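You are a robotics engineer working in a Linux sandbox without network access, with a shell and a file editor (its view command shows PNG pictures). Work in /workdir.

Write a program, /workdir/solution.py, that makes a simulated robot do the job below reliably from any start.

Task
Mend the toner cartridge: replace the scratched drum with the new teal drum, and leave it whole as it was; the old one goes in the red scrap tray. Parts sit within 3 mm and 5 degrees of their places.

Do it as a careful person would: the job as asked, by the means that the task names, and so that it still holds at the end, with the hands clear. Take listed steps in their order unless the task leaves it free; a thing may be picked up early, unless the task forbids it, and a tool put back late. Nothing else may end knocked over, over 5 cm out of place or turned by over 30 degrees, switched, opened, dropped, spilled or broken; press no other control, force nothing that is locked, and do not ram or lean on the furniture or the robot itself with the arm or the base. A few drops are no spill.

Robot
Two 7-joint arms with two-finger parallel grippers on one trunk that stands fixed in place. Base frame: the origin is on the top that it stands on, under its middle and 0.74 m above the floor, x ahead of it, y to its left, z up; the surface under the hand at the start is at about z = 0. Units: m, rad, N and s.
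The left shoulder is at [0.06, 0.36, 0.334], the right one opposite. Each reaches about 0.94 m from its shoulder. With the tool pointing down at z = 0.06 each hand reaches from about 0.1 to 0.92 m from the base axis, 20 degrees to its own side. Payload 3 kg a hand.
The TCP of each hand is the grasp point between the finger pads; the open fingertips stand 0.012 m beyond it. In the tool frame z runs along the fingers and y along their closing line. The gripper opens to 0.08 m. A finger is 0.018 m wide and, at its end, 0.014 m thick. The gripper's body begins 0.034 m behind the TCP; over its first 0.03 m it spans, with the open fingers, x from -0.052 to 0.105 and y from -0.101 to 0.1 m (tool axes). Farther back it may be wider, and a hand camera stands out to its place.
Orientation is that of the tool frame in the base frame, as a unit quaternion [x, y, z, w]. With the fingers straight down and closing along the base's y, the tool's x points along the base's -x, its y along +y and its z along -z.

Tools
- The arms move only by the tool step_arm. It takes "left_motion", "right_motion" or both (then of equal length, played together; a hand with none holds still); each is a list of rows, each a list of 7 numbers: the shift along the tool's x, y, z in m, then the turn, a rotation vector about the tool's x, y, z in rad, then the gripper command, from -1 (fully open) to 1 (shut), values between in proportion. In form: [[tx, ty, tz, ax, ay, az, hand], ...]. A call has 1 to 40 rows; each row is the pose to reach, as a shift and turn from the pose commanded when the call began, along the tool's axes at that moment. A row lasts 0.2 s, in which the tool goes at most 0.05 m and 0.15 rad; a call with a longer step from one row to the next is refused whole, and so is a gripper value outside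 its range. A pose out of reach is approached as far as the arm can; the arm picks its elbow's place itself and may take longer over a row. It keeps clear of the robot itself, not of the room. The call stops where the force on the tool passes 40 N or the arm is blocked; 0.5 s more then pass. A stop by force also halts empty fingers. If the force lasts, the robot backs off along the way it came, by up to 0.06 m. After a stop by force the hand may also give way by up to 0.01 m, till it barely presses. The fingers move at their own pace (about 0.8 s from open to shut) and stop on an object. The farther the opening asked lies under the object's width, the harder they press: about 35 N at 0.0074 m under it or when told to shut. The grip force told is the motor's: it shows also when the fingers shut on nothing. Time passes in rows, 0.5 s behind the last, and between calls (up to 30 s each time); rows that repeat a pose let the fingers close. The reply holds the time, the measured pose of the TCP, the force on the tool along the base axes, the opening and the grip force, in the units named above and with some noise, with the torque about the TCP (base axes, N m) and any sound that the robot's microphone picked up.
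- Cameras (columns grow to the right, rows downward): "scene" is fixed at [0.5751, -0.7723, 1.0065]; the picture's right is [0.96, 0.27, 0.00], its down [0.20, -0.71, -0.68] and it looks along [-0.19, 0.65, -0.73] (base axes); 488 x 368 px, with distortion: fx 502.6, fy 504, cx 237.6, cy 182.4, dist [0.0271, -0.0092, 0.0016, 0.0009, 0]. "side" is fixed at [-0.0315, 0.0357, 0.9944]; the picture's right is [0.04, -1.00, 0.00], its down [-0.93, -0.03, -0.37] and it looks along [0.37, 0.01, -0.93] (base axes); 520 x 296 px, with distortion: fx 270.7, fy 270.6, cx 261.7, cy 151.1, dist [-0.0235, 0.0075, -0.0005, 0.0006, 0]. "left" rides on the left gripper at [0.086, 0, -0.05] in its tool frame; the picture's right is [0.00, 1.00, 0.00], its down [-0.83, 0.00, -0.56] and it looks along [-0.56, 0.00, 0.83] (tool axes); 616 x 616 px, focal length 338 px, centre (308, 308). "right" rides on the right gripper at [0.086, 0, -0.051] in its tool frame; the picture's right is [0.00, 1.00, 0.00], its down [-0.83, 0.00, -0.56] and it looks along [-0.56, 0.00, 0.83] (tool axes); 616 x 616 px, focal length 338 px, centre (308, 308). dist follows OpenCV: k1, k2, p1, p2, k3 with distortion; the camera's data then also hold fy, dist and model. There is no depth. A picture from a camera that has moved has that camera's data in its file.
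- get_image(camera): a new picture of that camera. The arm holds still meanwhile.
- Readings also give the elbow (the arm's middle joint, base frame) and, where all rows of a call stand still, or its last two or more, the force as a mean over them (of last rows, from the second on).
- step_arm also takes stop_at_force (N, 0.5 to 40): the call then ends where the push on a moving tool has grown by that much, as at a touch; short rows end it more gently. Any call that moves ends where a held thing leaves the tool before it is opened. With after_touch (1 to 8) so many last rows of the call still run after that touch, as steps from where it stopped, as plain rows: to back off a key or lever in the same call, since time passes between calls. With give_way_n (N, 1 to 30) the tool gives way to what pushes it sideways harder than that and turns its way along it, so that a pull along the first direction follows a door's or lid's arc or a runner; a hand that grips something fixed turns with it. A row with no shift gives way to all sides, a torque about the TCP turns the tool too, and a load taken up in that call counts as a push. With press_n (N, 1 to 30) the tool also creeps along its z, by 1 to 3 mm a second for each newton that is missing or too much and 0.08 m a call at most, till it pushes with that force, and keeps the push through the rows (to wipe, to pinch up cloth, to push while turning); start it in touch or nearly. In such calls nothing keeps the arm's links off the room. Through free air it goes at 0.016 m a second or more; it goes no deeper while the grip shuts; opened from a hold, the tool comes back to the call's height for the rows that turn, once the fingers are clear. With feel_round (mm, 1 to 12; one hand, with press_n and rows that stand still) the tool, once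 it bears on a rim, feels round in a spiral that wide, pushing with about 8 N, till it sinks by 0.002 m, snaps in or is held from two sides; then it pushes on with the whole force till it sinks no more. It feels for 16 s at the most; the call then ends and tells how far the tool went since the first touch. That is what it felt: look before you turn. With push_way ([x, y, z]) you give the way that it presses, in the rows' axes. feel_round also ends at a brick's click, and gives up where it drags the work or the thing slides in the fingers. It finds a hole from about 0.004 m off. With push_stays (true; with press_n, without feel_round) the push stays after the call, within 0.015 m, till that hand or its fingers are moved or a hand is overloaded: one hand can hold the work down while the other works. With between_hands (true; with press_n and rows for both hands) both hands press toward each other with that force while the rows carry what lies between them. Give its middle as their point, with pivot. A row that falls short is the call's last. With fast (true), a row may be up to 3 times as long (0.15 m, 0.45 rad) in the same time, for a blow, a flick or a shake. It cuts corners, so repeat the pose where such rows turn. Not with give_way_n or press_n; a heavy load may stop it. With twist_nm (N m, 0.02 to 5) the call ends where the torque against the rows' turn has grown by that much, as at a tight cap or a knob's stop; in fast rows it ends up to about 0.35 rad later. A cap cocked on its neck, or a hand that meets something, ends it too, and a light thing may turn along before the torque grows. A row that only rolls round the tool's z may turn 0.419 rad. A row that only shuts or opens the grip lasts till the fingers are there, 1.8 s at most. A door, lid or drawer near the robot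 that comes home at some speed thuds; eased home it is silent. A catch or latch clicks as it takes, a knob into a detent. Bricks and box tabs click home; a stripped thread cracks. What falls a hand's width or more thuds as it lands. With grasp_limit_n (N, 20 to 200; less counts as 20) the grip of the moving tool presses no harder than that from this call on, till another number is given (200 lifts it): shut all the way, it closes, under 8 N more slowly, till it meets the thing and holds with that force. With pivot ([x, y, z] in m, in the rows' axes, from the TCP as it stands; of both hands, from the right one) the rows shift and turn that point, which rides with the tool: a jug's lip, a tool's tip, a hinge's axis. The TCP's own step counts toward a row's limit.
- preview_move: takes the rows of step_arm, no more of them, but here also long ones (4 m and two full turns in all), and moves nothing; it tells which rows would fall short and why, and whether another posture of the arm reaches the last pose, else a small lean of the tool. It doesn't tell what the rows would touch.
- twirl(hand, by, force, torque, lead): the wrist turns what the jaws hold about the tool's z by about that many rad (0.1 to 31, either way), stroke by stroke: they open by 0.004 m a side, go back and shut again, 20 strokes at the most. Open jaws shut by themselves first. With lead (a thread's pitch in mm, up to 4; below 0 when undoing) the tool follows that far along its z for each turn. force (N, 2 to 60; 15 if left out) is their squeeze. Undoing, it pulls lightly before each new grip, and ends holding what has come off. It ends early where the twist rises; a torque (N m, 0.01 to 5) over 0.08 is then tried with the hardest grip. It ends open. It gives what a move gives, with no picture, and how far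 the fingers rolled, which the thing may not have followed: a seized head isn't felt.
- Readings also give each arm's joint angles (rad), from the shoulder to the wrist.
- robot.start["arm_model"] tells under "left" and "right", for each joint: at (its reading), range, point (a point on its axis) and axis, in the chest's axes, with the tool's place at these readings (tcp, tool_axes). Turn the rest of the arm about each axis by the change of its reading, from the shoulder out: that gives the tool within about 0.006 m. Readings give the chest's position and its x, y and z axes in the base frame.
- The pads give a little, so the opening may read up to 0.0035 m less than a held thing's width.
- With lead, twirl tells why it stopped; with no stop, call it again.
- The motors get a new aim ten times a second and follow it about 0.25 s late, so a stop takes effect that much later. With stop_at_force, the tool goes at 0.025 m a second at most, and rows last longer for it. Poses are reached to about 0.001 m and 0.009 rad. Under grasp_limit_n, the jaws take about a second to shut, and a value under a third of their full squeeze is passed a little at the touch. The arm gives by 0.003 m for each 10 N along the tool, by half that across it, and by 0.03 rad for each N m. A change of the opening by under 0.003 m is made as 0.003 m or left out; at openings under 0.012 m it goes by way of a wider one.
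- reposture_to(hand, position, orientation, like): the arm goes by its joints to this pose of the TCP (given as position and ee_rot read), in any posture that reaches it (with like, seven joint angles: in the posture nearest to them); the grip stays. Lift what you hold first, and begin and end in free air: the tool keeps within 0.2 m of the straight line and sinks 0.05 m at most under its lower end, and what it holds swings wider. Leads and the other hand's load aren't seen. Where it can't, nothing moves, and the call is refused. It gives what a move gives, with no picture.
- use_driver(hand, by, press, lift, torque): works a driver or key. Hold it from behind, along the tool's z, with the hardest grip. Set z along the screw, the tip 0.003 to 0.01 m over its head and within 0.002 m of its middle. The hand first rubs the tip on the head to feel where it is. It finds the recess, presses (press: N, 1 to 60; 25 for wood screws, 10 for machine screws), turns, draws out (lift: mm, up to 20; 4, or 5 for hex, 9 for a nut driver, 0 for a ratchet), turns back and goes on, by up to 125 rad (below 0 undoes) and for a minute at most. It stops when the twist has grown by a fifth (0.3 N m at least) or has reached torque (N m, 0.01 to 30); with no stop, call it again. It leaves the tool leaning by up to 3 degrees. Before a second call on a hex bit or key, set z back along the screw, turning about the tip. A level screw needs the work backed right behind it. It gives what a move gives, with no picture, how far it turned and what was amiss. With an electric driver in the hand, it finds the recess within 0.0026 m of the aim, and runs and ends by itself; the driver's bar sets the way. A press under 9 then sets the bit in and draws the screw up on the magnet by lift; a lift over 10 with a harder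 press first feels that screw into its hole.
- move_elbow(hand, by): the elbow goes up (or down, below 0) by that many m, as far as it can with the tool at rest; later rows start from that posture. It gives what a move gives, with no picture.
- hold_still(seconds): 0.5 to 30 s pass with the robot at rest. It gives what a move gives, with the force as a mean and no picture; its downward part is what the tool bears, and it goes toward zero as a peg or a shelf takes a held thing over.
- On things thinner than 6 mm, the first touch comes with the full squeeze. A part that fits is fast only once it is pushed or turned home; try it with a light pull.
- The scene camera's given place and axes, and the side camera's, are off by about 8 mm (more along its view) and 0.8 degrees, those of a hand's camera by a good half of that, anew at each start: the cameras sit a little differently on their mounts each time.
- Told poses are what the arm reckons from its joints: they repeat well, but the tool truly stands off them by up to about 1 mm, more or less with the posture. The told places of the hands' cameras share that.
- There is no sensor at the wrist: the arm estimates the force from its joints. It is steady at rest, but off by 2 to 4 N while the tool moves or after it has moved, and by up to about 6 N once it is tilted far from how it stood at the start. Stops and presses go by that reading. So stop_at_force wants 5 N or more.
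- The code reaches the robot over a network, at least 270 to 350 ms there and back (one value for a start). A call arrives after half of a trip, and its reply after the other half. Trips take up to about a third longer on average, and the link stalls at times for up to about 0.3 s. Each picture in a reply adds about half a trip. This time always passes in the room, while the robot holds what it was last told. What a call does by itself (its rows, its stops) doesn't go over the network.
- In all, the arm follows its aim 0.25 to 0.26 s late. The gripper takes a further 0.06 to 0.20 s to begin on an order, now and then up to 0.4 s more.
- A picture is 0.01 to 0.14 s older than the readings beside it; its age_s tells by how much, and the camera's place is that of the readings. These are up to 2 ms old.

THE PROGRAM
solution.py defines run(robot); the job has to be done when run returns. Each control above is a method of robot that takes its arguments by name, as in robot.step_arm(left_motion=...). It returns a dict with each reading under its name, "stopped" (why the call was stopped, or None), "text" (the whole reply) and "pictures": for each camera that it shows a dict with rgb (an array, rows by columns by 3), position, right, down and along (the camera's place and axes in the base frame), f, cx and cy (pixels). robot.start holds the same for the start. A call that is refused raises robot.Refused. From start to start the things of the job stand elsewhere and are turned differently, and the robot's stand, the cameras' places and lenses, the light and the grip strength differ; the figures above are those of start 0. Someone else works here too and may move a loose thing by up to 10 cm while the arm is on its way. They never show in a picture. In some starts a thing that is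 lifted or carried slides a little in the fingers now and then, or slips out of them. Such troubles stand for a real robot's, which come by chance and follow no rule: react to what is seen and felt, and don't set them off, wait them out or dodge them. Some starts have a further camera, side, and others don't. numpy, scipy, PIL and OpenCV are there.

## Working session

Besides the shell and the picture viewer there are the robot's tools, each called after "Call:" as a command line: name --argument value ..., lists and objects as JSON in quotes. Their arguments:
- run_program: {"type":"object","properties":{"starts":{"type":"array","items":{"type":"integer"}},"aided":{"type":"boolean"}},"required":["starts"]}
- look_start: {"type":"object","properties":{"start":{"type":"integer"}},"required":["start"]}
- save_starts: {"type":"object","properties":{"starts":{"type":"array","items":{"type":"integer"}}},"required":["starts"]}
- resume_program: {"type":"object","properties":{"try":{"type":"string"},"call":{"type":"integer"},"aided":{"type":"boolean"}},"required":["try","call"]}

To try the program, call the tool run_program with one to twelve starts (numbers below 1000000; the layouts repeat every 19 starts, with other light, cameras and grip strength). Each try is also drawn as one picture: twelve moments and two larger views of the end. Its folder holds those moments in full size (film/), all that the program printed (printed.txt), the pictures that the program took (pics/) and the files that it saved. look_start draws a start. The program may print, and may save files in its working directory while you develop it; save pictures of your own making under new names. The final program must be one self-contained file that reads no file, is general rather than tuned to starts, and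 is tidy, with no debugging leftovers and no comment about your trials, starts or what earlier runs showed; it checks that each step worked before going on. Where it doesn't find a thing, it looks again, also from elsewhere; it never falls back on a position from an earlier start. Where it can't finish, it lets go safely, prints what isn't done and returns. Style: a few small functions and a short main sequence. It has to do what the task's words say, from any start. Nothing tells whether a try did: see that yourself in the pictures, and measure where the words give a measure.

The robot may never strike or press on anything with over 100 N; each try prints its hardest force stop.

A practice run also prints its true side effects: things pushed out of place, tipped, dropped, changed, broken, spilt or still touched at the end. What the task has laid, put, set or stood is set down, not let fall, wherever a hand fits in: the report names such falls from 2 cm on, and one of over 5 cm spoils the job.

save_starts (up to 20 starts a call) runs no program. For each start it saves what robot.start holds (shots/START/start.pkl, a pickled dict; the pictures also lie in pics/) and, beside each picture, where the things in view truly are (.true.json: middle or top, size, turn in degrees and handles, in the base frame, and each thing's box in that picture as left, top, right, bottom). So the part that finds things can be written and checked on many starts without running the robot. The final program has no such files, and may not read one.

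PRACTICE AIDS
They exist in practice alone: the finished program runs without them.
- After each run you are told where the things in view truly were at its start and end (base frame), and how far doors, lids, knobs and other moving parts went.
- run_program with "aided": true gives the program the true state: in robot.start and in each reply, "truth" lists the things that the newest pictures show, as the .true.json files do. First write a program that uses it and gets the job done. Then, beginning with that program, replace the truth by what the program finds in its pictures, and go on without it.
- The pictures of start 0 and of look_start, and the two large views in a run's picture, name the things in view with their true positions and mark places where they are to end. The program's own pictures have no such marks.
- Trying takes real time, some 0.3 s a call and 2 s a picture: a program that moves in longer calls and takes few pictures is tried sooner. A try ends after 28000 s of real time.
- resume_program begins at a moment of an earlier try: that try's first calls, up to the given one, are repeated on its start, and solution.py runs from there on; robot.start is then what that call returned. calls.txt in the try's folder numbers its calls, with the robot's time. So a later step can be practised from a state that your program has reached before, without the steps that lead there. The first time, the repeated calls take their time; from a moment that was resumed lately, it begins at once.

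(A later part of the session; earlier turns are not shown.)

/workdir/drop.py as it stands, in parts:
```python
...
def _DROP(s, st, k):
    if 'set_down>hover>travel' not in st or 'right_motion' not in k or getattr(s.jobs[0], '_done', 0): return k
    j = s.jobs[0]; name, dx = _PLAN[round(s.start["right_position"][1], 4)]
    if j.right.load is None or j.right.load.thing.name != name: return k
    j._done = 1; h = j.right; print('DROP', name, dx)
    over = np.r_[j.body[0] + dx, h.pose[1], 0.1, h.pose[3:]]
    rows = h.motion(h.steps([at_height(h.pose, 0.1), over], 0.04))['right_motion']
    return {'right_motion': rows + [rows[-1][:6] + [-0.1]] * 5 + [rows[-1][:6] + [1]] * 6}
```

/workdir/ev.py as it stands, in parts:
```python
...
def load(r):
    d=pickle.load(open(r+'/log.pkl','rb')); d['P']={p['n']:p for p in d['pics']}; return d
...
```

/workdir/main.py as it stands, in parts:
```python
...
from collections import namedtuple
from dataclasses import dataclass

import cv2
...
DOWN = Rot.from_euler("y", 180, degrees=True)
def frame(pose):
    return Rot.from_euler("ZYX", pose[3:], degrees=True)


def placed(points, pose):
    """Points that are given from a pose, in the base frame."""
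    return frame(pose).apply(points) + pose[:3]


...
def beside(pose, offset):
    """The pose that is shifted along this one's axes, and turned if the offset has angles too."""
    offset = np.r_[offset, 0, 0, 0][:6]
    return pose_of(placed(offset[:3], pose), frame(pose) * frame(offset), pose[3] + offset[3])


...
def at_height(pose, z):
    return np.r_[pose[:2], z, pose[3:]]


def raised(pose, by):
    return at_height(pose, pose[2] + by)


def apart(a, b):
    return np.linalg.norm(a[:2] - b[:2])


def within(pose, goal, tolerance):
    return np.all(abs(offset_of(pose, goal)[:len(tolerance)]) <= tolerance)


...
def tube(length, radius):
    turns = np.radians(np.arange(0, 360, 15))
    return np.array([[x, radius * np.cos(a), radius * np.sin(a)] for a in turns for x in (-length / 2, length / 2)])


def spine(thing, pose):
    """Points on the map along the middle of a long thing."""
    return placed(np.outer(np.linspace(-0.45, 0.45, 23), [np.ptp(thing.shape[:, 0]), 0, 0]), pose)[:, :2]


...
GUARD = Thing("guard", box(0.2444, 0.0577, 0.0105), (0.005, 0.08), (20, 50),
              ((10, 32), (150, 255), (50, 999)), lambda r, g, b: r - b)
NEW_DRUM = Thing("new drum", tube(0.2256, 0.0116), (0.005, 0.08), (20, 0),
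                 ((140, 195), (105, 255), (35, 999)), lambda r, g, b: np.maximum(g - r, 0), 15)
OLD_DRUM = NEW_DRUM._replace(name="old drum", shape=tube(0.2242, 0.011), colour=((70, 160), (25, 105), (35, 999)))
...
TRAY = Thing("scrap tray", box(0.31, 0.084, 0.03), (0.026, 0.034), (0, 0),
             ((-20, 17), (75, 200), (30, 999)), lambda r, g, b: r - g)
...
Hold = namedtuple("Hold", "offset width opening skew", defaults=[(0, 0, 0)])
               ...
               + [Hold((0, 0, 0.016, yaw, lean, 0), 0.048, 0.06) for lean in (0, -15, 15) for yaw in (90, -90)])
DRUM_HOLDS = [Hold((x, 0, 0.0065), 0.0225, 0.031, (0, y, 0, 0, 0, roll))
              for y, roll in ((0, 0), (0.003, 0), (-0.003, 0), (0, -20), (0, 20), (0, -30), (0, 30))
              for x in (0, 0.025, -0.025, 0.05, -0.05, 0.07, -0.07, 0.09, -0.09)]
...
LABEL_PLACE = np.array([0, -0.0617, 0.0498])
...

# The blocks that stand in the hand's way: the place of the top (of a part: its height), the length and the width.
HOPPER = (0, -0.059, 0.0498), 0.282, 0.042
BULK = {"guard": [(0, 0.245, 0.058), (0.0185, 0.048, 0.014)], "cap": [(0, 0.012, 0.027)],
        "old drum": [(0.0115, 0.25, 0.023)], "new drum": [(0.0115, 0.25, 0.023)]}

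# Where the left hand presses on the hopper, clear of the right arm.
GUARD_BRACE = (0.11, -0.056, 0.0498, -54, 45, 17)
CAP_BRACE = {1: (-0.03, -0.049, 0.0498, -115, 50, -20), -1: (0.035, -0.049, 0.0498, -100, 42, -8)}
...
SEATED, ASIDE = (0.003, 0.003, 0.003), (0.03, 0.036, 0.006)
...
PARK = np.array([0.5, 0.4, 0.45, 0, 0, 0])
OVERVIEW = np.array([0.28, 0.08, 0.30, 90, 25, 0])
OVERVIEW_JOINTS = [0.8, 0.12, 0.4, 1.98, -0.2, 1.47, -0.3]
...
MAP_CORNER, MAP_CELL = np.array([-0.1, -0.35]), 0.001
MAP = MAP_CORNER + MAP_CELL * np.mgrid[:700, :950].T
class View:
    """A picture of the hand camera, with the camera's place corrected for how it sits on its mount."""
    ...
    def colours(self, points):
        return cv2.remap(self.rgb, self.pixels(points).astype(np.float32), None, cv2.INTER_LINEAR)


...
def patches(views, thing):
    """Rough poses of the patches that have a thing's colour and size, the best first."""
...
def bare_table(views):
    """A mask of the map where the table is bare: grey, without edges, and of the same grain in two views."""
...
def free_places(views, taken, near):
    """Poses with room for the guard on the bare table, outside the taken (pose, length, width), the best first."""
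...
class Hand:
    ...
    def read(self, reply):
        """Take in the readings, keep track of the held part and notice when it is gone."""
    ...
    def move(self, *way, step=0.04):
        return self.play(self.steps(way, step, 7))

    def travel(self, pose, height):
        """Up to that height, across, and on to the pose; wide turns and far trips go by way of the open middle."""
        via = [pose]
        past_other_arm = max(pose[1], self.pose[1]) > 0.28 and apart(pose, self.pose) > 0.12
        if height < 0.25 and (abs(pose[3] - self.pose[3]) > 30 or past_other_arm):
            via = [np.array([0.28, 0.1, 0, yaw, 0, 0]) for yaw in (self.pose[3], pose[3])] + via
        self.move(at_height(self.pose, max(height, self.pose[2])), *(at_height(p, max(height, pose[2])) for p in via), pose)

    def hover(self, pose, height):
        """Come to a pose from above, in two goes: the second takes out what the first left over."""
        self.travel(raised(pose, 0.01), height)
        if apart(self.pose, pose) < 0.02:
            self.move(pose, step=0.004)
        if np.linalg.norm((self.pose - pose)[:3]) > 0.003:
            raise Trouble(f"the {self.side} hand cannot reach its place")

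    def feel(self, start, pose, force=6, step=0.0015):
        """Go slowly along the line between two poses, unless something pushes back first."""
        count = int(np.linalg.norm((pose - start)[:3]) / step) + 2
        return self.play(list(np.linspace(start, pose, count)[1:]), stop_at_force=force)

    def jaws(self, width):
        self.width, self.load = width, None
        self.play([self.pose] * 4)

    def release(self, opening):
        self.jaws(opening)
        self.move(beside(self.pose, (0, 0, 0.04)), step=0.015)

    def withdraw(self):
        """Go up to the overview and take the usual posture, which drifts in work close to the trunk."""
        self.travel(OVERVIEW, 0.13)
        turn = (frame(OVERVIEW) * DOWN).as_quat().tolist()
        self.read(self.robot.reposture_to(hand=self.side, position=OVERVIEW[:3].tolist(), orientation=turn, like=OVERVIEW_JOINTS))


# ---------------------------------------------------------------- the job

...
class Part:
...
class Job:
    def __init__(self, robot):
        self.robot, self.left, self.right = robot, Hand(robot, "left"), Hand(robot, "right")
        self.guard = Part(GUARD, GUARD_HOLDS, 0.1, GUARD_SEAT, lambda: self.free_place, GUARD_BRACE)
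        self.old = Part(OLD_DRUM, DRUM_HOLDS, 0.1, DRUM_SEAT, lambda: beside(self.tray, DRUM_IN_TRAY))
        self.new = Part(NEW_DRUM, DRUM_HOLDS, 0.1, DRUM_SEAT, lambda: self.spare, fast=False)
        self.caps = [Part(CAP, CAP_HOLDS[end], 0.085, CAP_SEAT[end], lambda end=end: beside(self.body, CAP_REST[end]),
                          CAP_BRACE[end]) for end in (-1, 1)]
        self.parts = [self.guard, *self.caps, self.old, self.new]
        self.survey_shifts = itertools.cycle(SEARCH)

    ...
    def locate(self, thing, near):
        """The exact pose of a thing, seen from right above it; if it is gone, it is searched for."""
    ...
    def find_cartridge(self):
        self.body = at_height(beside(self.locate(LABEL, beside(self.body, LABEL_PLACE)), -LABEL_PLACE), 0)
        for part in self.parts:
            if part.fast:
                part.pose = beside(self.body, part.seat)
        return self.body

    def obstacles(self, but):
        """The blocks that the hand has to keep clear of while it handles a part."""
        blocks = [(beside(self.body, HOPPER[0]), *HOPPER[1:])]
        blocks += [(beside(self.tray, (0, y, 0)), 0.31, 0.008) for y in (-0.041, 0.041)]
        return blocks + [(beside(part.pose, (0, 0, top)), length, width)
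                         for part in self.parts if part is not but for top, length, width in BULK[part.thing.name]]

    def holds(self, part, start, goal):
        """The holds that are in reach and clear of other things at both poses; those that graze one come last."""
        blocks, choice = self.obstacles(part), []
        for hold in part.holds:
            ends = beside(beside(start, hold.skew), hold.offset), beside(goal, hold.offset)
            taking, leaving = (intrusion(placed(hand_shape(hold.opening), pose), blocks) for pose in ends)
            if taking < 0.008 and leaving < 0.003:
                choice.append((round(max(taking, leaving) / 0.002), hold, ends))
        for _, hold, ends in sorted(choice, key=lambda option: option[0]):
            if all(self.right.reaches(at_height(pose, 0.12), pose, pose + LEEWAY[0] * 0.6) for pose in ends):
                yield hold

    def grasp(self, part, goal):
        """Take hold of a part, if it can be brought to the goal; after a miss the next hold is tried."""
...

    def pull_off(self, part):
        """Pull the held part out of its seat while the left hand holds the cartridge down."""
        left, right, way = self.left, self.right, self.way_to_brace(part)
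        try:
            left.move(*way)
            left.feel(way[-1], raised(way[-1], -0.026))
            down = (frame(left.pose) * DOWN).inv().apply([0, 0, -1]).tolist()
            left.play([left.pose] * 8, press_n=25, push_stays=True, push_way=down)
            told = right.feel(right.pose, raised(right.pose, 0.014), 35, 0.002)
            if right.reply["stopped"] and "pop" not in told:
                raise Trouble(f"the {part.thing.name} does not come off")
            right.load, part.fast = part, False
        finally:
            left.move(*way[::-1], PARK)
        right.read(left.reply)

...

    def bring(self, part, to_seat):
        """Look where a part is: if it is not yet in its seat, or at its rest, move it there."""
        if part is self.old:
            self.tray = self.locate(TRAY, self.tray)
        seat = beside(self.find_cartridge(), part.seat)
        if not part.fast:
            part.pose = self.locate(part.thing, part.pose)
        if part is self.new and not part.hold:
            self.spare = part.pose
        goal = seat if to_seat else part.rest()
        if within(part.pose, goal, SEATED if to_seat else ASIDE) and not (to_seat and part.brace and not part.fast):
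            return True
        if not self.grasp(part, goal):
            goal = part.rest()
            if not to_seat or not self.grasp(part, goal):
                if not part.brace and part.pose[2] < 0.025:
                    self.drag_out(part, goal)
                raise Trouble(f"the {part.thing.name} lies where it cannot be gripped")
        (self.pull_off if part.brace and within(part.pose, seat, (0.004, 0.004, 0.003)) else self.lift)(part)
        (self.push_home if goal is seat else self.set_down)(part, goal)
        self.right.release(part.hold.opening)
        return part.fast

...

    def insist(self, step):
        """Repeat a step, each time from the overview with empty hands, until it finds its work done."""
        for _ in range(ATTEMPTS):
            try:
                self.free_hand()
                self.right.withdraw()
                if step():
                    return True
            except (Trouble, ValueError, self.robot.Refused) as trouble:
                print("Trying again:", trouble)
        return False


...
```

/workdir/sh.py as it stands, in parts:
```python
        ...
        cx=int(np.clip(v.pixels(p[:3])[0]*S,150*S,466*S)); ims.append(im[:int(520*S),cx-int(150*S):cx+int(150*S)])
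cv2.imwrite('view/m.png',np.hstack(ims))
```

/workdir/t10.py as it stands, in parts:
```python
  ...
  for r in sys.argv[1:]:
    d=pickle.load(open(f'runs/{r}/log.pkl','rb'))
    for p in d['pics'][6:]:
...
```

Call:
resume_program --try "037_start8" --call 170 --aided true

```text
start 8: the program ran to its end; ended at 343 s after 36 calls; force stops 0; side effects: tc body is still touched; tc worn drum is still touched; picture: runs/038_start8/film.png
truly, at the start (base frame, m): new teal drum middle [0.347, 0.104, 0.026], turned -90.0 degrees; bearing cap middle [0.198, 0.173, 0.046], turned -90.0 degrees; bearing cap middle [0.198, -0.093, 0.046], turned -90.0 degrees; drum guard middle [0.207, 0.04, 0.057], turned -90.0 degrees; scratched drum middle [0.198, 0.04, 0.034], turned -90.0 degrees; tray top [0.438, 0.04, 0.004], turned -90.0 degrees; cartridge leaflet middle [0.604, 0.067, 0.133], turned -92.0 degrees; key chart middle [0.529, -0.41, 0.133], turned -90.0 degrees; red scrap tray middle [0.438, 0.04, 0.015], turned -90.0 degrees; six key cap middle [0.334, -0.208, 0.014], turned -90.0 degrees; drum cradle middle [0.347, 0.104, 0.012], turned -90.0 degrees; lock key cap middle [0.334, -0.25, 0.014], turned -90.0 degrees
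truly, at the end (base frame, m): new teal drum middle [0.347, 0.104, 0.026], turned -90.0 degrees; bearing cap middle [0.264, 0.14, 0.059], turned -90.0 degrees; bearing cap middle [0.266, -0.06, 0.059], turned -89.0 degrees; drum guard middle [0.11, 0.021, 0.015], turned -90.0 degrees; scratched drum middle [0.204, 0.039, 0.034], turned -90.0 degrees; tray top [0.438, 0.04, 0.004], turned -90.0 degrees; refilled toner cartridge middle [0.233, 0.04, 0.025], turned -90.0 degrees; drum cradle middle [0.347, 0.104, 0.012], turned -90.0 degrees; red scrap tray middle [0.438, 0.04, 0.015], turned -90.0 degrees; back key cap middle [0.25, -0.208, 0.014], turned -90.0 degrees; zero key cap middle [0.292, -0.2, 0.014], turned -90.0 degrees; six key cap middle [0.334, -0.208, 0.014], turned -90.0 degrees; eight key cap middle [0.25, -0.25, 0.014], turned -90.0 degrees; minus key cap middle [0.292, -0.25, 0.014], turned -90.0 degrees; key drying rack middle [0.296, -0.25, 0.007], turned -90.0 degrees; lock key cap middle [0.334, -0.25, 0.014], turned -90.0 degrees
0.031 0 0 z 39.0 stop closed 0.0224 [196.5  38.2  39. ] [('scrat', [0.197, 0.039, 0.034]), ('refil', [0.226, 0.039, 0.025])]
0.027 0 0 z 38.9 stop closed 0.0224 [196.8  38.2  38.8] [('scrat', [0.197, 0.039, 0.034]), ('refil', [0.226, 0.039, 0.025])]
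0.031 0.05 0 z 38.7 stop closed 0.0227 [196.6  87.5  38.7] [('scrat', [0.198, 0.039, 0.034]), ('refil', [0.226, 0.039, 0.025])]
0.031 -0.09 0 z 38.9 stop closed 0.0224 [197.1 -52.2  38.8] [('scrat', [0.197, 0.039, 0.034]), ('refil', [0.226, 0.039, 0.025])]
0.031 0 0.002 z 39.0 stop closed 0.0224 [195.6  37.8  39.1] [('scrat', [0.196, 0.039, 0.034]), ('refil', [0.225, 0.039, 0.025])]
0.031 0 -0.002 z 38.1 stop closed 0.0227 [199.1  38.2  38.6] [('scrat', [0.2, 0.039, 0.034]), ('refil', [0.228, 0.04, 0.025])]
```

```bash
cd /workdir && python3 - <<'E'
s=open('main.py').read()
def rep(a,b):
    global s
    assert s.count(a)==1,(s.count(a),a)
    s=s.replace(a,b)
def cut(a,b,new):
    global s
    i=s.index(a); j=s.index(b,i) if b else len(s)
    s=s[:i]+new+s[j:]
rep("Hold((x, 0, 0.0065), 0.0225","Hold((x, 0, 0.0055), 0.0225")
rep("tube(0.2256, 0.0116), (0.005, 0.08)","tube(0.2256, 0.0116), (0.005, 0.09)")
cut("# The blocks that stand","# Where the left hand",'''# The blocks that stand in the hand's way: the place of the top (of a part: its height), the length and the width.
# The fingers may graze the hopper, but a part has room to spare round it.
HOPPER = (0, -0.059, 0.0498), 0.282, 0.042
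BULK = {"guard": [(0.006, 0.245, 0.058), (0.024, 0.05, 0.016)], "cap": [(0.006, 0.014, 0.028)],
        "old drum": [(0.019, 0.27, 0.025)], "new drum": [(0.019, 0.27, 0.025)]}

''')
rep("self.old = Part(OLD_DRUM, DRUM_HOLDS, 0.1,","self.old = Part(OLD_DRUM, DRUM_HOLDS, 0.105,")
rep("self.new = Part(NEW_DRUM, DRUM_HOLDS, 0.1,","self.new = Part(NEW_DRUM, DRUM_HOLDS, 0.105,")
cut("    def travel(self","    def hover(",'''    def travel(self, pose, height):
        """Up to that height, where a load is levelled, across, and on to the pose; far ways lead through the open middle."""
        up, via = at_height(self.pose, max(height, self.pose[2])), [pose]
        if self.load:
            up[4:] = pose[4:]
        past_other_arm = max(pose[1], self.pose[1]) > 0.28 and apart(pose, self.pose) > 0.12
        if height < 0.25 and (abs(pose[3] - self.pose[3]) > 30 or past_other_arm):
            via = [np.array([0.28, 0.1, 0, yaw, 0, 0]) for yaw in (self.pose[3], pose[3])] + via
        self.move(up, *(at_height(p, max(height, pose[2])) for p in via), pose)

''')
cut("    def bring(self","        if not self.grasp(part, goal):\n            goal = part.rest()",'''    def is_there(self, part, to_seat):
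        """Look where a part and its goal are, and tell whether it is in its seat, or at its rest."""
        if part is self.old:
            self.tray = self.locate(TRAY, self.tray)
        if not part.fast:
            part.pose = self.locate(part.thing, part.pose)
        if part is self.new and not part.hold:
            self.spare = part.pose
        if not to_seat and within(part.pose, part.rest(), ASIDE):
            return True
        from_label = np.linalg.norm(spine(part.thing, part.pose) - placed(LABEL_PLACE, self.body)[:2], axis=1).min()
        if part.pose[2] < 0.055 or from_label > 0.045:
            self.find_cartridge()
        return to_seat and (part.fast or not part.brace) and within(part.pose, beside(self.body, part.seat), SEATED)

    def bring(self, part, to_seat):
        """Move a part to its seat or its rest, unless it is there; by way of its rest if the hold has to change."""
        if self.is_there(part, to_seat):
            return True
        seat = beside(self.body, part.seat)
        goal = seat if to_seat else part.rest()
''')
open('main.py','w').write(s)
E
python3 tg.py | cut -c1-170
cat > fp.py <<'E'
import sys,pickle
exec(open('main.py').read())
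np.set_printoptions(precision=3,suppress=True)
ims=[]
for r in sys.argv[1:]:
    d=pickle.load(open(f'runs/{r}/log.pkl','rb'))
    views=[View(p,d['mount'],d['gain']) for p in d['pics'][:6]]
    L=d['looks']; n0=[e['n'] for e in d['log'] if 'pull_off' in e['stack']][0]
    body=at_height(beside([l for l in L if l['thing']=='cartridge' and l['pics'][0]<n0][-1]['true'],-LABEL_PLACE),0)
    spare=[l for l in L if l['thing']=='new drum'][0]['true']; tray=patches(views,TRAY)[0]
    taken=[(beside(body,(0,-0.028,0)),0.29,0.11),(tray,0.315,0.09),(spare,0.27,0.06)]
    P=free_places(views,taken,body)
    used=[e['right_position'] for e in d['log'] if e['stack'].endswith('set_down>feel')][0]
    print(r,'used',used,[tuple(np.round(p[[0,1,3]],3).tolist()) for p in P[:6]])
    im=np.clip(views[5].colours(np.dstack([MAP,0*MAP[...,0]]))*.5+views[1].colours(np.dstack([MAP,0*MAP[...,0]]))*.5,0,255).astype(np.uint8)
    im[bare_table(views)]//=np.array([2,1,2],np.uint8); im=np.ascontiguousarray(im)
    for p,c in zip(P[:3],((255,255,0),(255,128,0),(255,0,0))):
        cv2.polylines(im,[cv2.convexHull(((placed(GUARD.shape,p)[:,:2]-MAP_CORNER)/MAP_CELL).astype(np.int32))],True,c,2)
    cv2.circle(im,tuple(((np.array(used[:2])-MAP_CORNER)/MAP_CELL).astype(int).tolist()),8,(255,255,255),-1)
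    cv2.putText(im,r,(5,30),0,1,(255,255,0),2); ims.append(cv2.resize(im,None,fx=.5,fy=.5,interpolation=cv2.INTER_AREA))
while len(ims)%4: ims.append(ims[0]*0)
cv2.imwrite('view/m.png',np.vstack([np.hstack(ims[i:i+4]) for i in range(0,len(ims),4)])[...,::-1])
E
python3 fp.py 035_start1 037_start6 037_start5 037_start12 037_start14 037_start2 035_start10 035_start13
```

```text
guard off 7 [((0, 0, 0.015, 0, 0, 0), (0, 0, 0)), ((0, 0, 0.015, 0, -10, 0), (0, 0, 0)), ((0, 0, 0.016, 90, 0, 0), (0, 0, 0))]
cap off 5 [((-0.003, 0, 0.002, 0, 6, 0), (0, 0, 0)), ((-0.003, 0, 0.002, 0, 12, 0), (0, 0, 0)), ((-0.003, 0, 0.002, 0, 0, 0), (0, 0, 0))]
cap off 5 [((0.003, 0, 0.002, 0, 0, 0), (0, 0, 0)), ((0.003, 0, 0.002, 0, -6, 0), (0, 0, 0)), ((0.003, 0, 0.002, 0, -12, 0), (0, 0, 0))]
old drum off 40 [((0, 0, 0.0055), (0, 0, 0, 0, 0, 0)), ((0.025, 0, 0.0055), (0, 0, 0, 0, 0, 0)), ((-0.025, 0, 0.0055), (0, 0, 0, 0, 0, 0))]
new -0.025 12 [((0.025, 0, 0.0055), (0, 0, 0, 0, 0, 0)), ((0.05, 0, 0.0055), (0, 0, 0, 0, 0, 0)), ((0.07, 0, 0.0055), (0, 0, 0, 0, 0, 0))]
new 0.0 12 [((0, 0, 0.0055), (0, 0, 0, 0, 0, 0)), ((0.025, 0, 0.0055), (0, 0, 0, 0, 0, 0)), ((0.05, 0, 0.0055), (0, 0, 0, 0, 0, 0))]
new 0.1 15 [((-0.025, 0, 0.0055), (0, 0, 0, 0, 0, 0)), ((-0.05, 0, 0.0055), (0, 0, 0, 0, 0, 0)), ((-0.07, 0, 0.0055), (0, 0, 0, 0, 0, 0))]
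new 0.116 17 [((-0.05, 0, 0.0055), (0, 0, 0, 0, 0, 0)), ((0.07, 0, 0.0055), (0, 0, 0, 0, 0, 0)), ((-0.07, 0, 0.0055), (0, 0, 0, 0, 0, 0))]
new in cavity 10 [((-0.025, 0, 0.0055), (0, 0, 0, 0, 0, -30)), ((-0.05, 0, 0.0055), (0, 0, 0, 0, 0, -30)), ((-0.07, 0, 0.0055), (0, 0, 0, 0, 0, -30))]
new behind 0 []
new drum on 0 []
cap on 5 [((0.003, 0, 0.002, 0, 0, 0), (0, 0, 0)), ((0.003, 0, 0.002, 0, -6, 0), (0, 0, 0)), ((0.003, 0, 0.002, 0, -12, 0), (0, 0, 0))]
cap on 5 [((-0.003, 0, 0.002, 0, 6, 0), (0, 0, 0)), ((-0.003, 0, 0.002, 0, 12, 0), (0, 0, 0)), ((-0.003, 0, 0.002, 0, 0, 0), (0, 0, 0))]
guard on 9 [((0, 0, 0.015, 0, 0, 0), (0, 0, 0)), ((0, 0, 0.015, 0, -10, 0), (0, 0, 0)), ((0, 0, 0.016, 90, 0, 0), (0, 0, 0))]
fetch 7 [((0, 0, 0.015, 0, 0, 0), (0, 0, 0)), ((0, 0, 0.015, 0, -10, 0), (0, 0, 0)), ((0, 0, 0.016, 90, 0, 0), (0, 0, 0))]
035_start1 used [0.2841, 0.4078, 0.0276] [(0.285, 0.41, 120.0), (0.22, 0.39, 75.0), (0.26, 0.42, 105.0), (0.28, 0.38, 135.0), (0.315, 0.42, 180.0)]
037_start6 used [0.2347, 0.3301, 0.0258] [(0.235, 0.33, 90.0), (0.22, 0.36, 90.0), (0.245, 0.37, 90.0), (0.265, 0.33, 75.0), (0.21, 0.39, 90.0), (0.26, 0.39, 90.0)]
037_start5 used [0.2756, 0.3519, 0.0297] [(0.275, 0.35, 90.0), (0.245, 0.35, 105.0), (0.26, 0.38, 90.0), (0.29, 0.37, 90.0), (0.235, 0.4, 90.0), (0.32, 0.34, 75.0)]
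037_start12 used [0.2803, 0.2714, 0.025] [(0.285, 0.27, 90.0), (0.275, 0.3, 90.0), (0.255, 0.33, 90.0), (0.29, 0.32, 90.0), (0.255, 0.27, 105.0), (0.315, 0.27, 75.0)]
037_start14 used [0.2797, 0.341, 0.0305] [(0.24, 0.34, 105.0), (0.27, 0.34, 120.0), (0.295, 0.34, 135.0), (0.305, 0.31, 150.0), (0.325, 0.34, 135.0), (0.285, 0.26, 180.0)]
037_start2 used [0.1054, 0.0904, 0.0248] [(0.105, 0.09, 90.0), (0.105, 0.06, 90.0), (0.105, 0.03, 90.0), (0.105, 0.0, 90.0), (0.105, -0.03, 90.0), (0.08, 0.1, 105.0)]
035_start10 used [0.1055, 0.0904, 0.0254] [(0.105, 0.09, 90.0), (0.105, 0.06, 90.0), (0.105, 0.03, 90.0), (0.11, 0.0, 90.0), (0.105, -0.03, 90.0), (0.08, 0.1, 105.0)]
035_start13 used [0.3202, 0.3108, 0.025] [(0.32, 0.31, 90.0), (0.29, 0.31, 105.0), (0.265, 0.3, 120.0), (0.265, 0.33, 120.0), (0.29, 0.34, 135.0), (0.32, 0.34, 135.0)]
```

View /workdir/view/m.png

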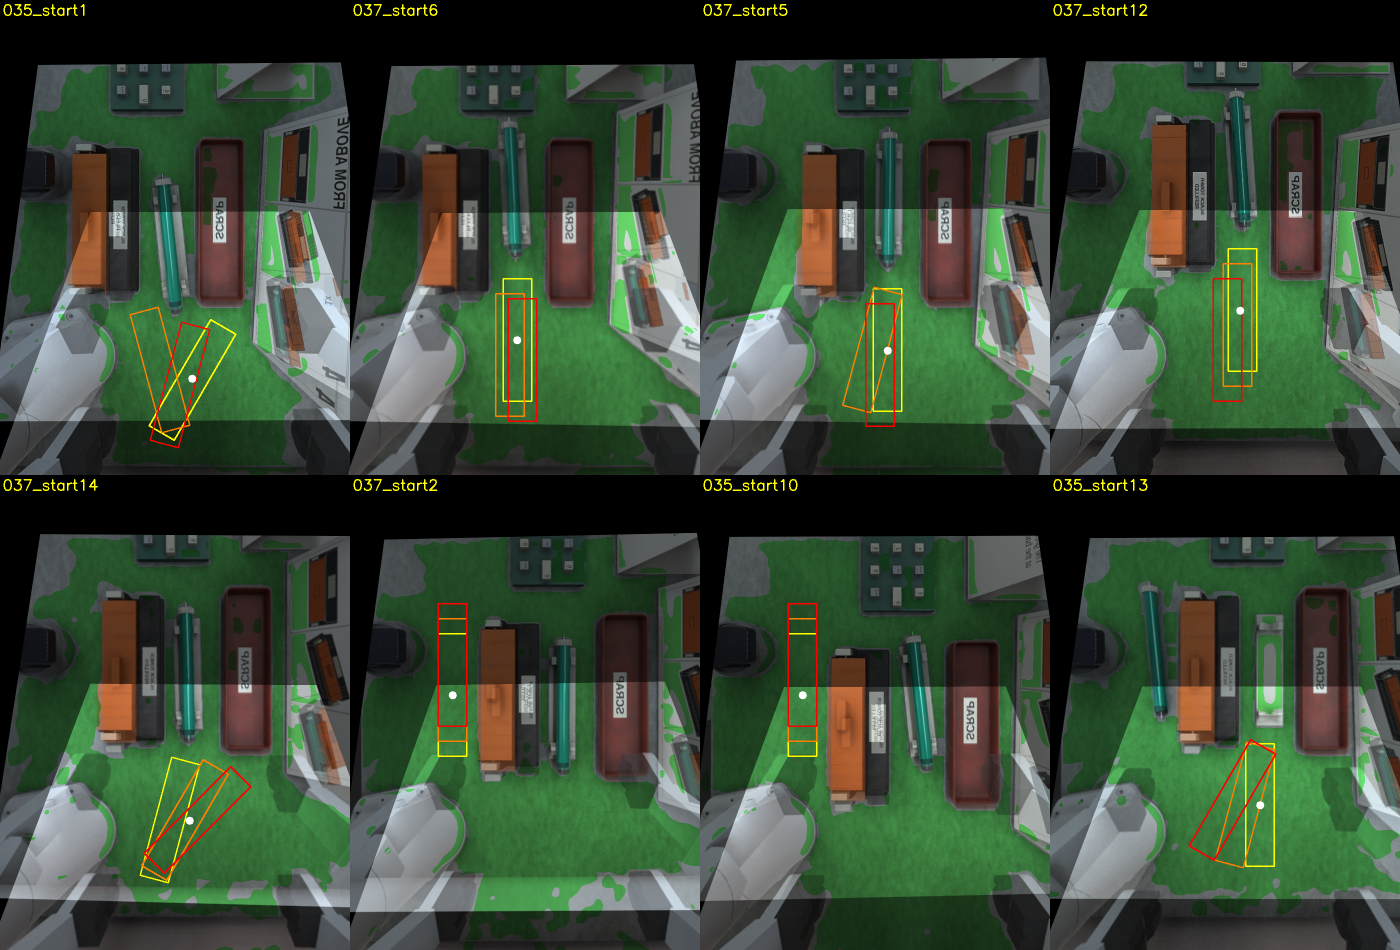

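```bash
cd /workdir && python3 - <<'E'
s=open('main.py').read()
def rep(a,b):
    global s
    assert s.count(a)==1,(s.count(a),a)
    s=s.replace(a,b)
def cut(a,b,new):
    global s
    i=s.index(a); j=s.index(b,i) if b else len(s)
    s=s[:i]+new+s[j:]
cut("# The fingers may graze","# Where the left hand",'''HOPPER = (0, -0.059, 0.0498), 0.282, 0.042
BULK = {"guard": [(0, 0.245, 0.058), (0.0185, 0.05, 0.016)], "cap": [(0, 0.014, 0.028)],
        "old drum": [(0.012, 0.27, 0.025)], "new drum": [(0.012, 0.27, 0.025)]}

''')
cut("    def obstacles(self","    def holds(",'''    def is_seated(self, part):
        return within(part.pose, beside(self.body, part.seat), SEATED)

    def obstacles(self, but):
        """The blocks that the hand has to keep clear of while it handles a part; loose parts get room to spare."""
        blocks = [(beside(self.body, HOPPER[0]), *HOPPER[1:])]
        blocks += [(beside(self.tray, (0, y, 0)), 0.31, 0.008) for y in (-0.041, 0.041)]
        return blocks + [(beside(part.pose, (0, 0, top if self.is_seated(part) else top + 0.007)), length, width)
                         for part in self.parts if part is not but for top, length, width in BULK[part.thing.name]]

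''')
rep("and within(part.pose, beside(self.body, part.seat), SEATED)\n\n    def bring","and self.is_seated(part)\n\n    def bring")
rep("part.brace and within(part.pose, seat, (0.004, 0.004, 0.003))","part.brace and self.is_seated(part)")
open('main.py','w').write(s)
E
python3 tg.py | cut -c1-100 | sed -n '1p;9p;14,15p'
cat > mv.py <<'E'

# ---- practice hook: the left hand shoves the laid guard
_bring = Job.bring
def _bring_mv(self, part, to_seat):
    if part is self.guard and to_seat and not getattr(self, '_moved', 0):
        self._moved = 1; by = np.r_[_PLAN[round(self.robot.start["right_position"][1], 4)], 0, 0, 0, 0]
        h = self.left; self.right.move(np.array([0.3, -0.1, 0.3, 90, 0, 0]))
        pose = beside(part.pose, (0, 0, 0.015)); pose[3] -= 180; h.width = 0.035
        h.move(at_height(pose, 0.3)); h.hover(raised(pose, 0.025), 0.1); h.feel(raised(pose, 0.025), pose, 12, 0.003); h.jaws(0)
        print('shove', np.round(pose[:2], 3), by[:2], h.opening)
        h.move(pose + by, step=0.008); print(np.round(h.pose[:2], 3)); h.release(0.035); h.width = 0; h.move(at_height(h.pose, 0.3), PARK)
        return False
    return _bring(self, part, to_seat)
Job.bring = _bring_mv
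E
(cat main.py dev.py mv.py; echo "_FALLBACK=False; _PLAN={0.0841:(0.01,0.095),0.0234:(-0.03,0.09),-0.0002:(0.07,0.07),-0.0751:(0.08,0.05),-0.1686:(-0.05,0.07)}") > solution.py && python3 -c "exec(open('solution.py').read())"
```

```text
guard off 14 [((0, 0, 0.015, 0, 0, 0), (0, 0, 0)), ((0, 0, 0.015, 0, -10, 0), (0, 0, 0)), ((0, 0, 0.
new in cavity 10 [((-0.025, 0, 0.0055), (0, 0, 0, 0, 0, -30)), ((-0.05, 0, 0.0055), (0, 0, 0, 0, 0, 
guard on 9 [((0, 0, 0.015, 0, 0, 0), (0, 0, 0)), ((0, 0, 0.015, 0, -10, 0), (0, 0, 0)), ((0, 0, 0.01
fetch 14 [((0, 0, 0.015, 0, 0, 0), (0, 0, 0)), ((0, 0, 0.015, 0, -10, 0), (0, 0, 0)), ((0, 0, 0.015,
```

Call:
run_program --starts '[1,6,5,14,12]' --aided true

```text
start 1: the program ran to its end; ended at 1097 s after 809 calls; force stops 0; side effects: pressed on wallx+ with the arm or base; picture: runs/039_start1/film.png
truly, at the start (base frame, m): new teal drum middle [0.242, 0.133, 0.026], turned -96.0 degrees; bearing cap middle [0.098, 0.223, 0.046], turned -90.0 degrees; bearing cap middle [0.098, -0.043, 0.046], turned -90.0 degrees; drum guard middle [0.107, 0.09, 0.057], turned -90.0 degrees; scratched drum middle [0.098, 0.09, 0.034], turned -90.0 degrees; tray top [0.338, 0.09, 0.004], turned -90.0 degrees; cartridge leaflet middle [0.511, 0.126, 0.133], turned -87.0 degrees; red scrap tray middle [0.338, 0.09, 0.015], turned -90.0 degrees
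truly, at the end (base frame, m): new teal drum middle [0.094, 0.046, 0.034], turned -90.0 degrees; bearing cap middle [0.094, 0.179, 0.046], turned -90.0 degrees; bearing cap middle [0.094, -0.087, 0.046], turned -90.0 degrees; drum guard middle [0.286, 0.399, 0.015], turned -45.0 degrees; scratched drum middle [0.333, 0.09, 0.017], turned -90.0 degrees; tray top [0.338, 0.09, 0.004], turned -90.0 degrees; red scrap tray middle [0.338, 0.09, 0.015], turned -90.0 degrees; drum cradle middle [0.242, 0.133, 0.012], turned -96.0 degrees; cartridge leaflet middle [0.513, 0.127, 0.133], turned -87.0 degrees; refilled toner cartridge middle [0.122, 0.046, 0.025], turned -90.0 degrees; six key cap middle [0.234, -0.158, 0.014], turned -90.0 degrees; zero key cap middle [0.192, -0.15, 0.014], turned -90.0 degrees; back key cap middle [0.15, -0.158, 0.014], turned -90.0 degrees; lock key cap middle [0.234, -0.2, 0.014], turned -90.0 degrees; minus key cap middle [0.192, -0.2, 0.014], turned -90.0 degrees; key drying rack middle [0.196, -0.2, 0.007], turned -90.0 degrees
Trying again: the left hand stopped in row 3 (left hand): the arm was blocked (forearm on something outside); the commanded pose is now the measured one
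Trying again: the guard slipped out of the fingers
Not done: put the guard on; slide the cartridge back

start 6: the program ran to its end; ended at 780 s after 796 calls; force stops 1, the hardest at 43 N; side effects: tc body was pushed out of place; pressed on wallx+ with the arm or base; picture: runs/039_start6/film.png
truly, at the start (base frame, m): new teal drum middle [0.23, 0.029, 0.026], turned -93.0 degrees; bearing cap middle [0.098, 0.223, 0.046], turned -90.0 degrees; bearing cap middle [0.098, -0.043, 0.046], turned -90.0 degrees; drum guard middle [0.107, 0.09, 0.057], turned -90.0 degrees; scratched drum middle [0.098, 0.09, 0.034], turned -90.0 degrees; tray top [0.338, 0.09, 0.004], turned -90.0 degrees; cartridge leaflet middle [0.521, 0.089, 0.133], turned -88.0 degrees; red scrap tray middle [0.338, 0.09, 0.015], turned -90.0 degrees; drum cradle middle [0.23, 0.029, 0.012], turned -93.0 degrees; six key cap middle [0.234, -0.158, 0.014], turned -90.0 degrees; lock key cap middle [0.234, -0.2, 0.014], turned -90.0 degrees; zero key cap middle [0.192, -0.15, 0.014], turned -90.0 degrees; key chart middle [0.429, -0.36, 0.133], turned -90.0 degrees; refilled toner cartridge middle [0.126, 0.09, 0.025], turned -90.0 degrees
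truly, at the end (base frame, m): new teal drum middle [0.095, 0.032, 0.034], turned -90.0 degrees; bearing cap middle [0.094, 0.166, 0.046], turned -89.0 degrees; bearing cap middle [0.095, -0.1, 0.046], turned -90.0 degrees; drum guard middle [0.239, 0.386, 0.015], turned -90.0 degrees; scratched drum middle [0.333, 0.09, 0.017], turned -90.0 degrees; tray top [0.338, 0.09, 0.004], turned -90.0 degrees; red scrap tray middle [0.338, 0.09, 0.015], turned -90.0 degrees; drum cradle middle [0.23, 0.029, 0.012], turned -93.0 degrees; refilled toner cartridge middle [0.123, 0.033, 0.025], turned -90.0 degrees; cartridge leaflet middle [0.521, 0.089, 0.133], turned -88.0 degrees; six key cap middle [0.234, -0.158, 0.014], turned -90.0 degrees; zero key cap middle [0.192, -0.15, 0.014], turned -90.0 degrees; back key cap middle [0.15, -0.158, 0.014], turned -90.0 degrees; lock key cap middle [0.234, -0.2, 0.014], turned -90.0 degrees; minus key cap middle [0.192, -0.2, 0.014], turned -90.0 degrees; key drying rack middle [0.196, -0.2, 0.007], turned -90.0 degrees
Trying again: the new drum slipped out of the fingers
Trying again: the left hand stopped in row 13 (left hand): the arm was blocked (forearm on something outside); the commanded pose is now the measured one
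vision 313 guard [-1.8  3.9 -1.1 -0.3]
Trying again: the fingers missed the guard
vision 356 guard [-1.8  7.4 -3.5 -0.5]
vision 360 guard [-2.4  6.5 -2.8 -0.2]
Trying again: the guard lies where it cannot be gripped
vision 404 guard [-2.2  6.4 -2.6 -0.2]
Trying again: the guard lies where it cannot be gripped
vision 448 guard [-2.3  6.9 -3.1 -0.2]
Trying again: the guard lies where it cannot be gripped
vision 492 guard [-2.3  6.2 -2.8 -0.2]
Trying again: the guard lies where it cannot be gripped
vision 536 guard [-2.3  6.8 -2.6 -0.2]
Trying again: the guard lies where it cannot be gripped
vision 580 guard [-2.3  6.2 -2.5 -0.2]
Trying again: the guard lies where it cannot be gripped
vision 624 guard [-2.5  6.6 -2.9 -0.2]
Trying again: the guard lies where it cannot be gripped
vision 668 guard [-2.2  6.4 -2.6 -0.2]
Trying again: the guard lies where it cannot be gripped
vision 712 guard [-2.3  6.9 -3.  -0.2]
Trying again: the guard lies where it cannot be gripped
vision 756 guard [-2.4  6.3 -2.7 -0.1]
Trying again: the guard lies where it cannot be gripped
Not done: put the guard on; slide the cartridge back

start 5: the program ran to its end; ended at 941 s after 746 calls; force stops 0; side effects: pressed on wallx+ with the arm or base; picture: runs/039_start5/film.png
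truly, at the start (base frame, m): new teal drum middle [0.277, 0.048, 0.026], turned -90.0 degrees; bearing cap middle [0.148, 0.223, 0.046], turned -90.0 degrees; bearing cap middle [0.148, -0.043, 0.046], turned -90.0 degrees; drum guard middle [0.157, 0.09, 0.057], turned -90.0 degrees; scratched drum middle [0.148, 0.09, 0.034], turned -90.0 degrees; tray top [0.388, 0.09, 0.004], turned -90.0 degrees; cartridge leaflet middle [0.555, 0.131, 0.133], turned -87.0 degrees; red scrap tray middle [0.388, 0.09, 0.015], turned -90.0 degrees; drum cradle middle [0.277, 0.048, 0.012], turned -90.0 degrees; six key cap middle [0.284, -0.158, 0.014], turned -90.0 degrees; lock key cap middle [0.284, -0.2, 0.014], turned -90.0 degrees; zero key cap middle [0.242, -0.15, 0.014], turned -90.0 degrees; refilled toner cartridge middle [0.177, 0.09, 0.025], turned -90.0 degrees; point key cap middle [0.284, -0.242, 0.014], turned -90.0 degrees; minus key cap middle [0.242, -0.2, 0.014], turned -90.0 degrees; key drying rack middle [0.246, -0.2, 0.007], turned -90.0 degrees
truly, at the end (base frame, m): new teal drum middle [0.147, 0.046, 0.034], turned -90.0 degrees; bearing cap middle [0.147, 0.179, 0.046], turned -90.0 degrees; bearing cap middle [0.146, -0.087, 0.046], turned -91.0 degrees; drum guard middle [0.275, 0.345, 0.015], turned -90.0 degrees; scratched drum middle [0.384, 0.089, 0.017], turned -91.0 degrees; tray top [0.388, 0.09, 0.004], turned -90.0 degrees; refilled toner cartridge middle [0.175, 0.046, 0.025], turned -90.0 degrees; drum cradle middle [0.278, 0.048, 0.012], turned -90.0 degrees; red scrap tray middle [0.388, 0.09, 0.015], turned -90.0 degrees; cartridge leaflet middle [0.555, 0.131, 0.133], turned -87.0 degrees; zero key cap middle [0.242, -0.15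, 0.014], turned -90.0 degrees; six key cap middle [0.284, -0.158, 0.014], turned -90.0 degrees; back key cap middle [0.2, -0.158, 0.014], turned -90.0 degrees; lock key cap middle [0.284, -0.2, 0.014], turned -90.0 degrees; minus key cap middle [0.242, -0.2, 0.014], turned -90.0 degrees; eight key cap middle [0.2, -0.2, 0.014], turned -90.0 degrees
Trying again: the left hand stopped in row 2 (left hand): the arm was blocked (forearm on something outside); the commanded pose is now the measured one
vision 265 guard [-0.3  4.6 -0.8 -0.3]
vision 313 guard [-0.1  4.9 -1.1 -0.2]
vision 355 guard [ 0.4  4.8 -0.8  0.5]
vision 397 guard [ 0.2  5.3 -1.1 -0.5]
vision 444 guard [-0.4  4.7 -0.9 -0.2]
vision 491 guard [ 0.4  4.9 -1.3  0.1]
vision 533 guard [ 0.2  5.  -0.9 -0.2]
vision 580 guard [ 0.8  5.  -1.5  0.1]
vision 627 guard [-0.1  4.6 -1.1 -0. ]
vision 669 guard [ 0.9  4.5 -1.  -0.3]
Trying again: the guard slipped out of the fingers
vision 708 guard [ 0.4  4.3 -0.8  0.2]
Not done: put the guard on; slide the cartridge back

start 14: the program ran to its end; ended at 812 s after 526 calls; force stops 0; side effects: pressed on wallx+ with the arm or base; picture: runs/039_start14/film.png
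truly, at the start (base frame, m): new teal drum middle [0.275, 0.048, 0.026], turned -92.0 degrees; bearing cap middle [0.148, 0.173, 0.046], turned -90.0 degrees; bearing cap middle [0.148, -0.093, 0.046], turned -90.0 degrees; drum guard middle [0.157, 0.04, 0.057], turned -90.0 degrees; scratched drum middle [0.148, 0.04, 0.034], turned -90.0 degrees; tray top [0.388, 0.04, 0.004], turned -90.0 degrees; cartridge leaflet middle [0.566, 0.035, 0.133], turned -90.0 degrees; red scrap tray middle [0.388, 0.04, 0.015], turned -90.0 degrees; key chart middle [0.479, -0.41, 0.133], turned -90.0 degrees; six key cap middle [0.284, -0.208, 0.014], turned -90.0 degrees; drum cradle middle [0.275, 0.048, 0.012], turned -92.0 degrees
truly, at the end (base frame, m): new teal drum middle [0.148, 0.041, 0.034], turned -90.0 degrees; bearing cap middle [0.148, 0.173, 0.046], turned -90.0 degrees; bearing cap middle [0.147, -0.093, 0.046], turned -90.0 degrees; drum guard middle [0.157, 0.04, 0.057], turned -90.0 degrees; scratched drum middle [0.385, 0.039, 0.017], turned -90.0 degrees; tray top [0.388, 0.04, 0.004], turned -90.0 degrees; refilled toner cartridge middle [0.176, 0.04, 0.025], turned -90.0 degrees; drum cradle middle [0.276, 0.048, 0.012], turned -92.0 degrees; red scrap tray middle [0.388, 0.04, 0.015], turned -90.0 degrees; cartridge leaflet middle [0.566, 0.035, 0.133], turned -90.0 degrees; zero key cap middle [0.242, -0.2, 0.014], turned -90.0 degrees; six key cap middle [0.284, -0.208, 0.014], turned -90.0 degrees; back key cap middle [0.2, -0.208, 0.014], turned -90.0 degrees; lock key cap middle [0.284, -0.25, 0.014], turned -90.0 degrees; minus key cap middle [0.242, -0.25, 0.014], turned -90.0 degrees; eight key cap middle [0.2, -0.25, 0.014], turned -90.0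 degrees
Trying again: the left hand stopped in row 2 (left hand): the arm was blocked (forearm on something outside); the commanded pose is now the measured one
vision 248 guard [-1.2  3.4 -0.9  0.2]
vision 296 guard [-0.8  3.  -0.6  0.1]
vision 344 guard [-1.1  3.1 -0.9 -0.4]
vision 392 guard [-1.2  2.7 -0.7 -0.1]
Trying again: the fingers missed the guard
Trying again: the guard does not go into its seat
The cartridge is mended.

start 12: the program ran to its end; ended at 466 s after 287 calls; force stops 0; side effects: none; picture: runs/039_start12/film.png
truly, at the start (base frame, m): new teal drum middle [0.279, -0.025, 0.026], turned -94.0 degrees; bearing cap middle [0.148, 0.173, 0.046], turned -90.0 degrees; bearing cap middle [0.148, -0.093, 0.046], turned -90.0 degrees; drum guard middle [0.157, 0.04, 0.057], turned -90.0 degrees; scratched drum middle [0.148, 0.04, 0.034], turned -90.0 degrees; tray top [0.388, 0.04, 0.004], turned -90.0 degrees; cartridge leaflet middle [0.556, 0.139, 0.133], turned -87.0 degrees; key chart middle [0.479, -0.41, 0.133], turned -90.0 degrees; six key cap middle [0.284, -0.208, 0.014], turned -90.0 degrees; lock key cap middle [0.284, -0.25, 0.014], turned -90.0 degrees; point key cap middle [0.284, -0.292, 0.014], turned -90.0 degrees; zero key cap middle [0.242, -0.2, 0.014], turned -90.0 degrees; minus key cap middle [0.242, -0.25, 0.014], turned -90.0 degrees; red scrap tray middle [0.388, 0.04, 0.015], turned -90.0 degrees; key drying rack middle [0.246, -0.25, 0.007], turned -90.0 degrees; drum cradle middle [0.279, -0.025, 0.012], turned -94.0 degrees
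truly, at the end (base frame, m): new teal drum middle [0.148, 0.04, 0.034], turned -90.0 degrees; bearing cap middle [0.148, 0.173, 0.046], turned -90.0 degrees; bearing cap middle [0.148, -0.093, 0.046], turned -90.0 degrees; drum guard middle [0.285, 0.27, 0.015], turned -90.0 degrees; scratched drum middle [0.384, 0.04, 0.017], turned -90.0 degrees; tray top [0.388, 0.04, 0.004], turned -90.0 degrees; refilled toner cartridge middle [0.177, 0.04, 0.025], turned -90.0 degrees; drum cradle middle [0.28, -0.025, 0.012], turned -94.0 degrees; red scrap tray middle [0.388, 0.04, 0.015], turned -90.0 degrees; cartridge leaflet middle [0.556, 0.139, 0.133], turned -87.0 degrees; zero key cap middle [0.242, -0.2, 0.014], turned -90.0 degrees; six key cap middle [0.284, -0.208, 0.014], turned -90.0 degrees; back key cap middle [0.2, -0.208, 0.014], turned -90.0 degrees; lock key cap middle [0.284, -0.25, 0.014], turned -90.0 degrees; minus key cap middle [0.242, -0.25, 0.014], turned -90.0 degrees; eight key cap middle [0.2, -0.25, 0.014], turned -90.0 degrees
Trying again: the left hand stopped in row 13 (left hand): the arm was blocked (forearm on something outside); the commanded pose is now the measured one
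Trying again: it found no way there; nothing moved
Trying again: it found no way there; nothing moved
Trying again: it found no way there; nothing moved
Trying again: it found no way there; nothing moved
Trying again: it found no way there; nothing moved
Trying again: it found no way there; nothing moved
Trying again: it found no way there; nothing moved
Trying again: it found no way there; nothing moved
Trying again: it found no way there; nothing moved
Trying again: it found no way there; nothing moved
Trying again: it found no way there; nothing moved
Trying again: it found no way there; nothing moved
Trying again: it found no way there; nothing moved
Trying again: it found no way there; nothing moved
Trying again: it found no way there; nothing moved
Trying again: it found no way there; nothing moved
Trying again: it found no way there; nothing moved
Trying again: it found no way there; nothing moved
Trying again: it found no way there; nothing moved
Trying again: it found no way there; nothing moved
Trying again: it found no way there; nothing moved
Trying again: it found no way there; nothing moved
Trying again: it found no way there; nothing moved
Not done: put the guard on; slide the cartridge back
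```

```bash
cd /workdir && python3 - <<'E'
s=open('main.py').read()
def rep(a,b):
    global s
    assert s.count(a)==1,(s.count(a),a)
    s=s.replace(a,b)
def cut(a,b,new):
    global s
    i=s.index(a); j=s.index(b,i) if b else len(s)
    s=s[:i]+new+s[j:]
cut("    def withdraw(self):","# ---------------------------------------------------------------- the job",'''    def reposture(self, pose, joints):
        with suppress(self.robot.Refused):
            turn = (frame(pose) * DOWN).as_quat().tolist()
            self.read(self.robot.reposture_to(hand=self.side, position=pose[:3].tolist(), orientation=turn, like=joints))


''')
rep("from dataclasses import dataclass\n","from contextlib import suppress\nfrom dataclasses import dataclass\n")
rep('''    def insist(self, step):''','''    def withdraw(self):
        """Take both hands clear; the right arm takes its usual posture, which drifts in work close to the trunk."""
        if apart(self.left.pose, PARK) > 0.05:
            self.left.move(at_height(self.left.pose, PARK[2]), PARK)
        self.right.travel(OVERVIEW, 0.13)
        self.right.reposture(OVERVIEW, OVERVIEW_JOINTS)

    def insist(self, step):''')
rep("                self.right.withdraw()\n","                self.withdraw()\n")
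open('main.py','w').write(s)
E
cat > mv.py <<'E'

# ---- practice hook: shove the laid guard by its near end
_bring = Job.bring
def _bring_mv(self, part, to_seat):
    if part is self.guard and to_seat and not getattr(self, '_moved', 0):
        self._moved = 1; by = np.r_[_PLAN[round(self.robot.start["right_position"][1], 4)], 0, 0, 0, 0]
        h = self.right; pose = beside(self.locate(GUARD, part.pose), (-0.11, 0, 0.005, 0, -10, 0)); h.width = 0.068
        h.hover(raised(pose, 0.025), 0.11); h.feel(raised(pose, 0.025), pose, 12, 0.003); h.jaws(0)
        print('shove', np.round(pose[:2], 3), by[:2], h.opening)
        h.move(pose + by, step=0.008); print(np.round(h.pose[:2], 3)); h.release(0.068)
        return False
    return _bring(self, part, to_seat)
Job.bring = _bring_mv
E
(cat main.py dev.py mv.py; echo "_FALLBACK=False; _PLAN={0.0841:(0.0,0.095),0.0234:(-0.03,0.09),-0.0002:(0.07,0.07),-0.0751:(0.08,0.05),-0.1686:(-0.07,0.07)}") > solution.py && python3 -c "exec(open('solution.py').read())"
```

```text
(no output)
```

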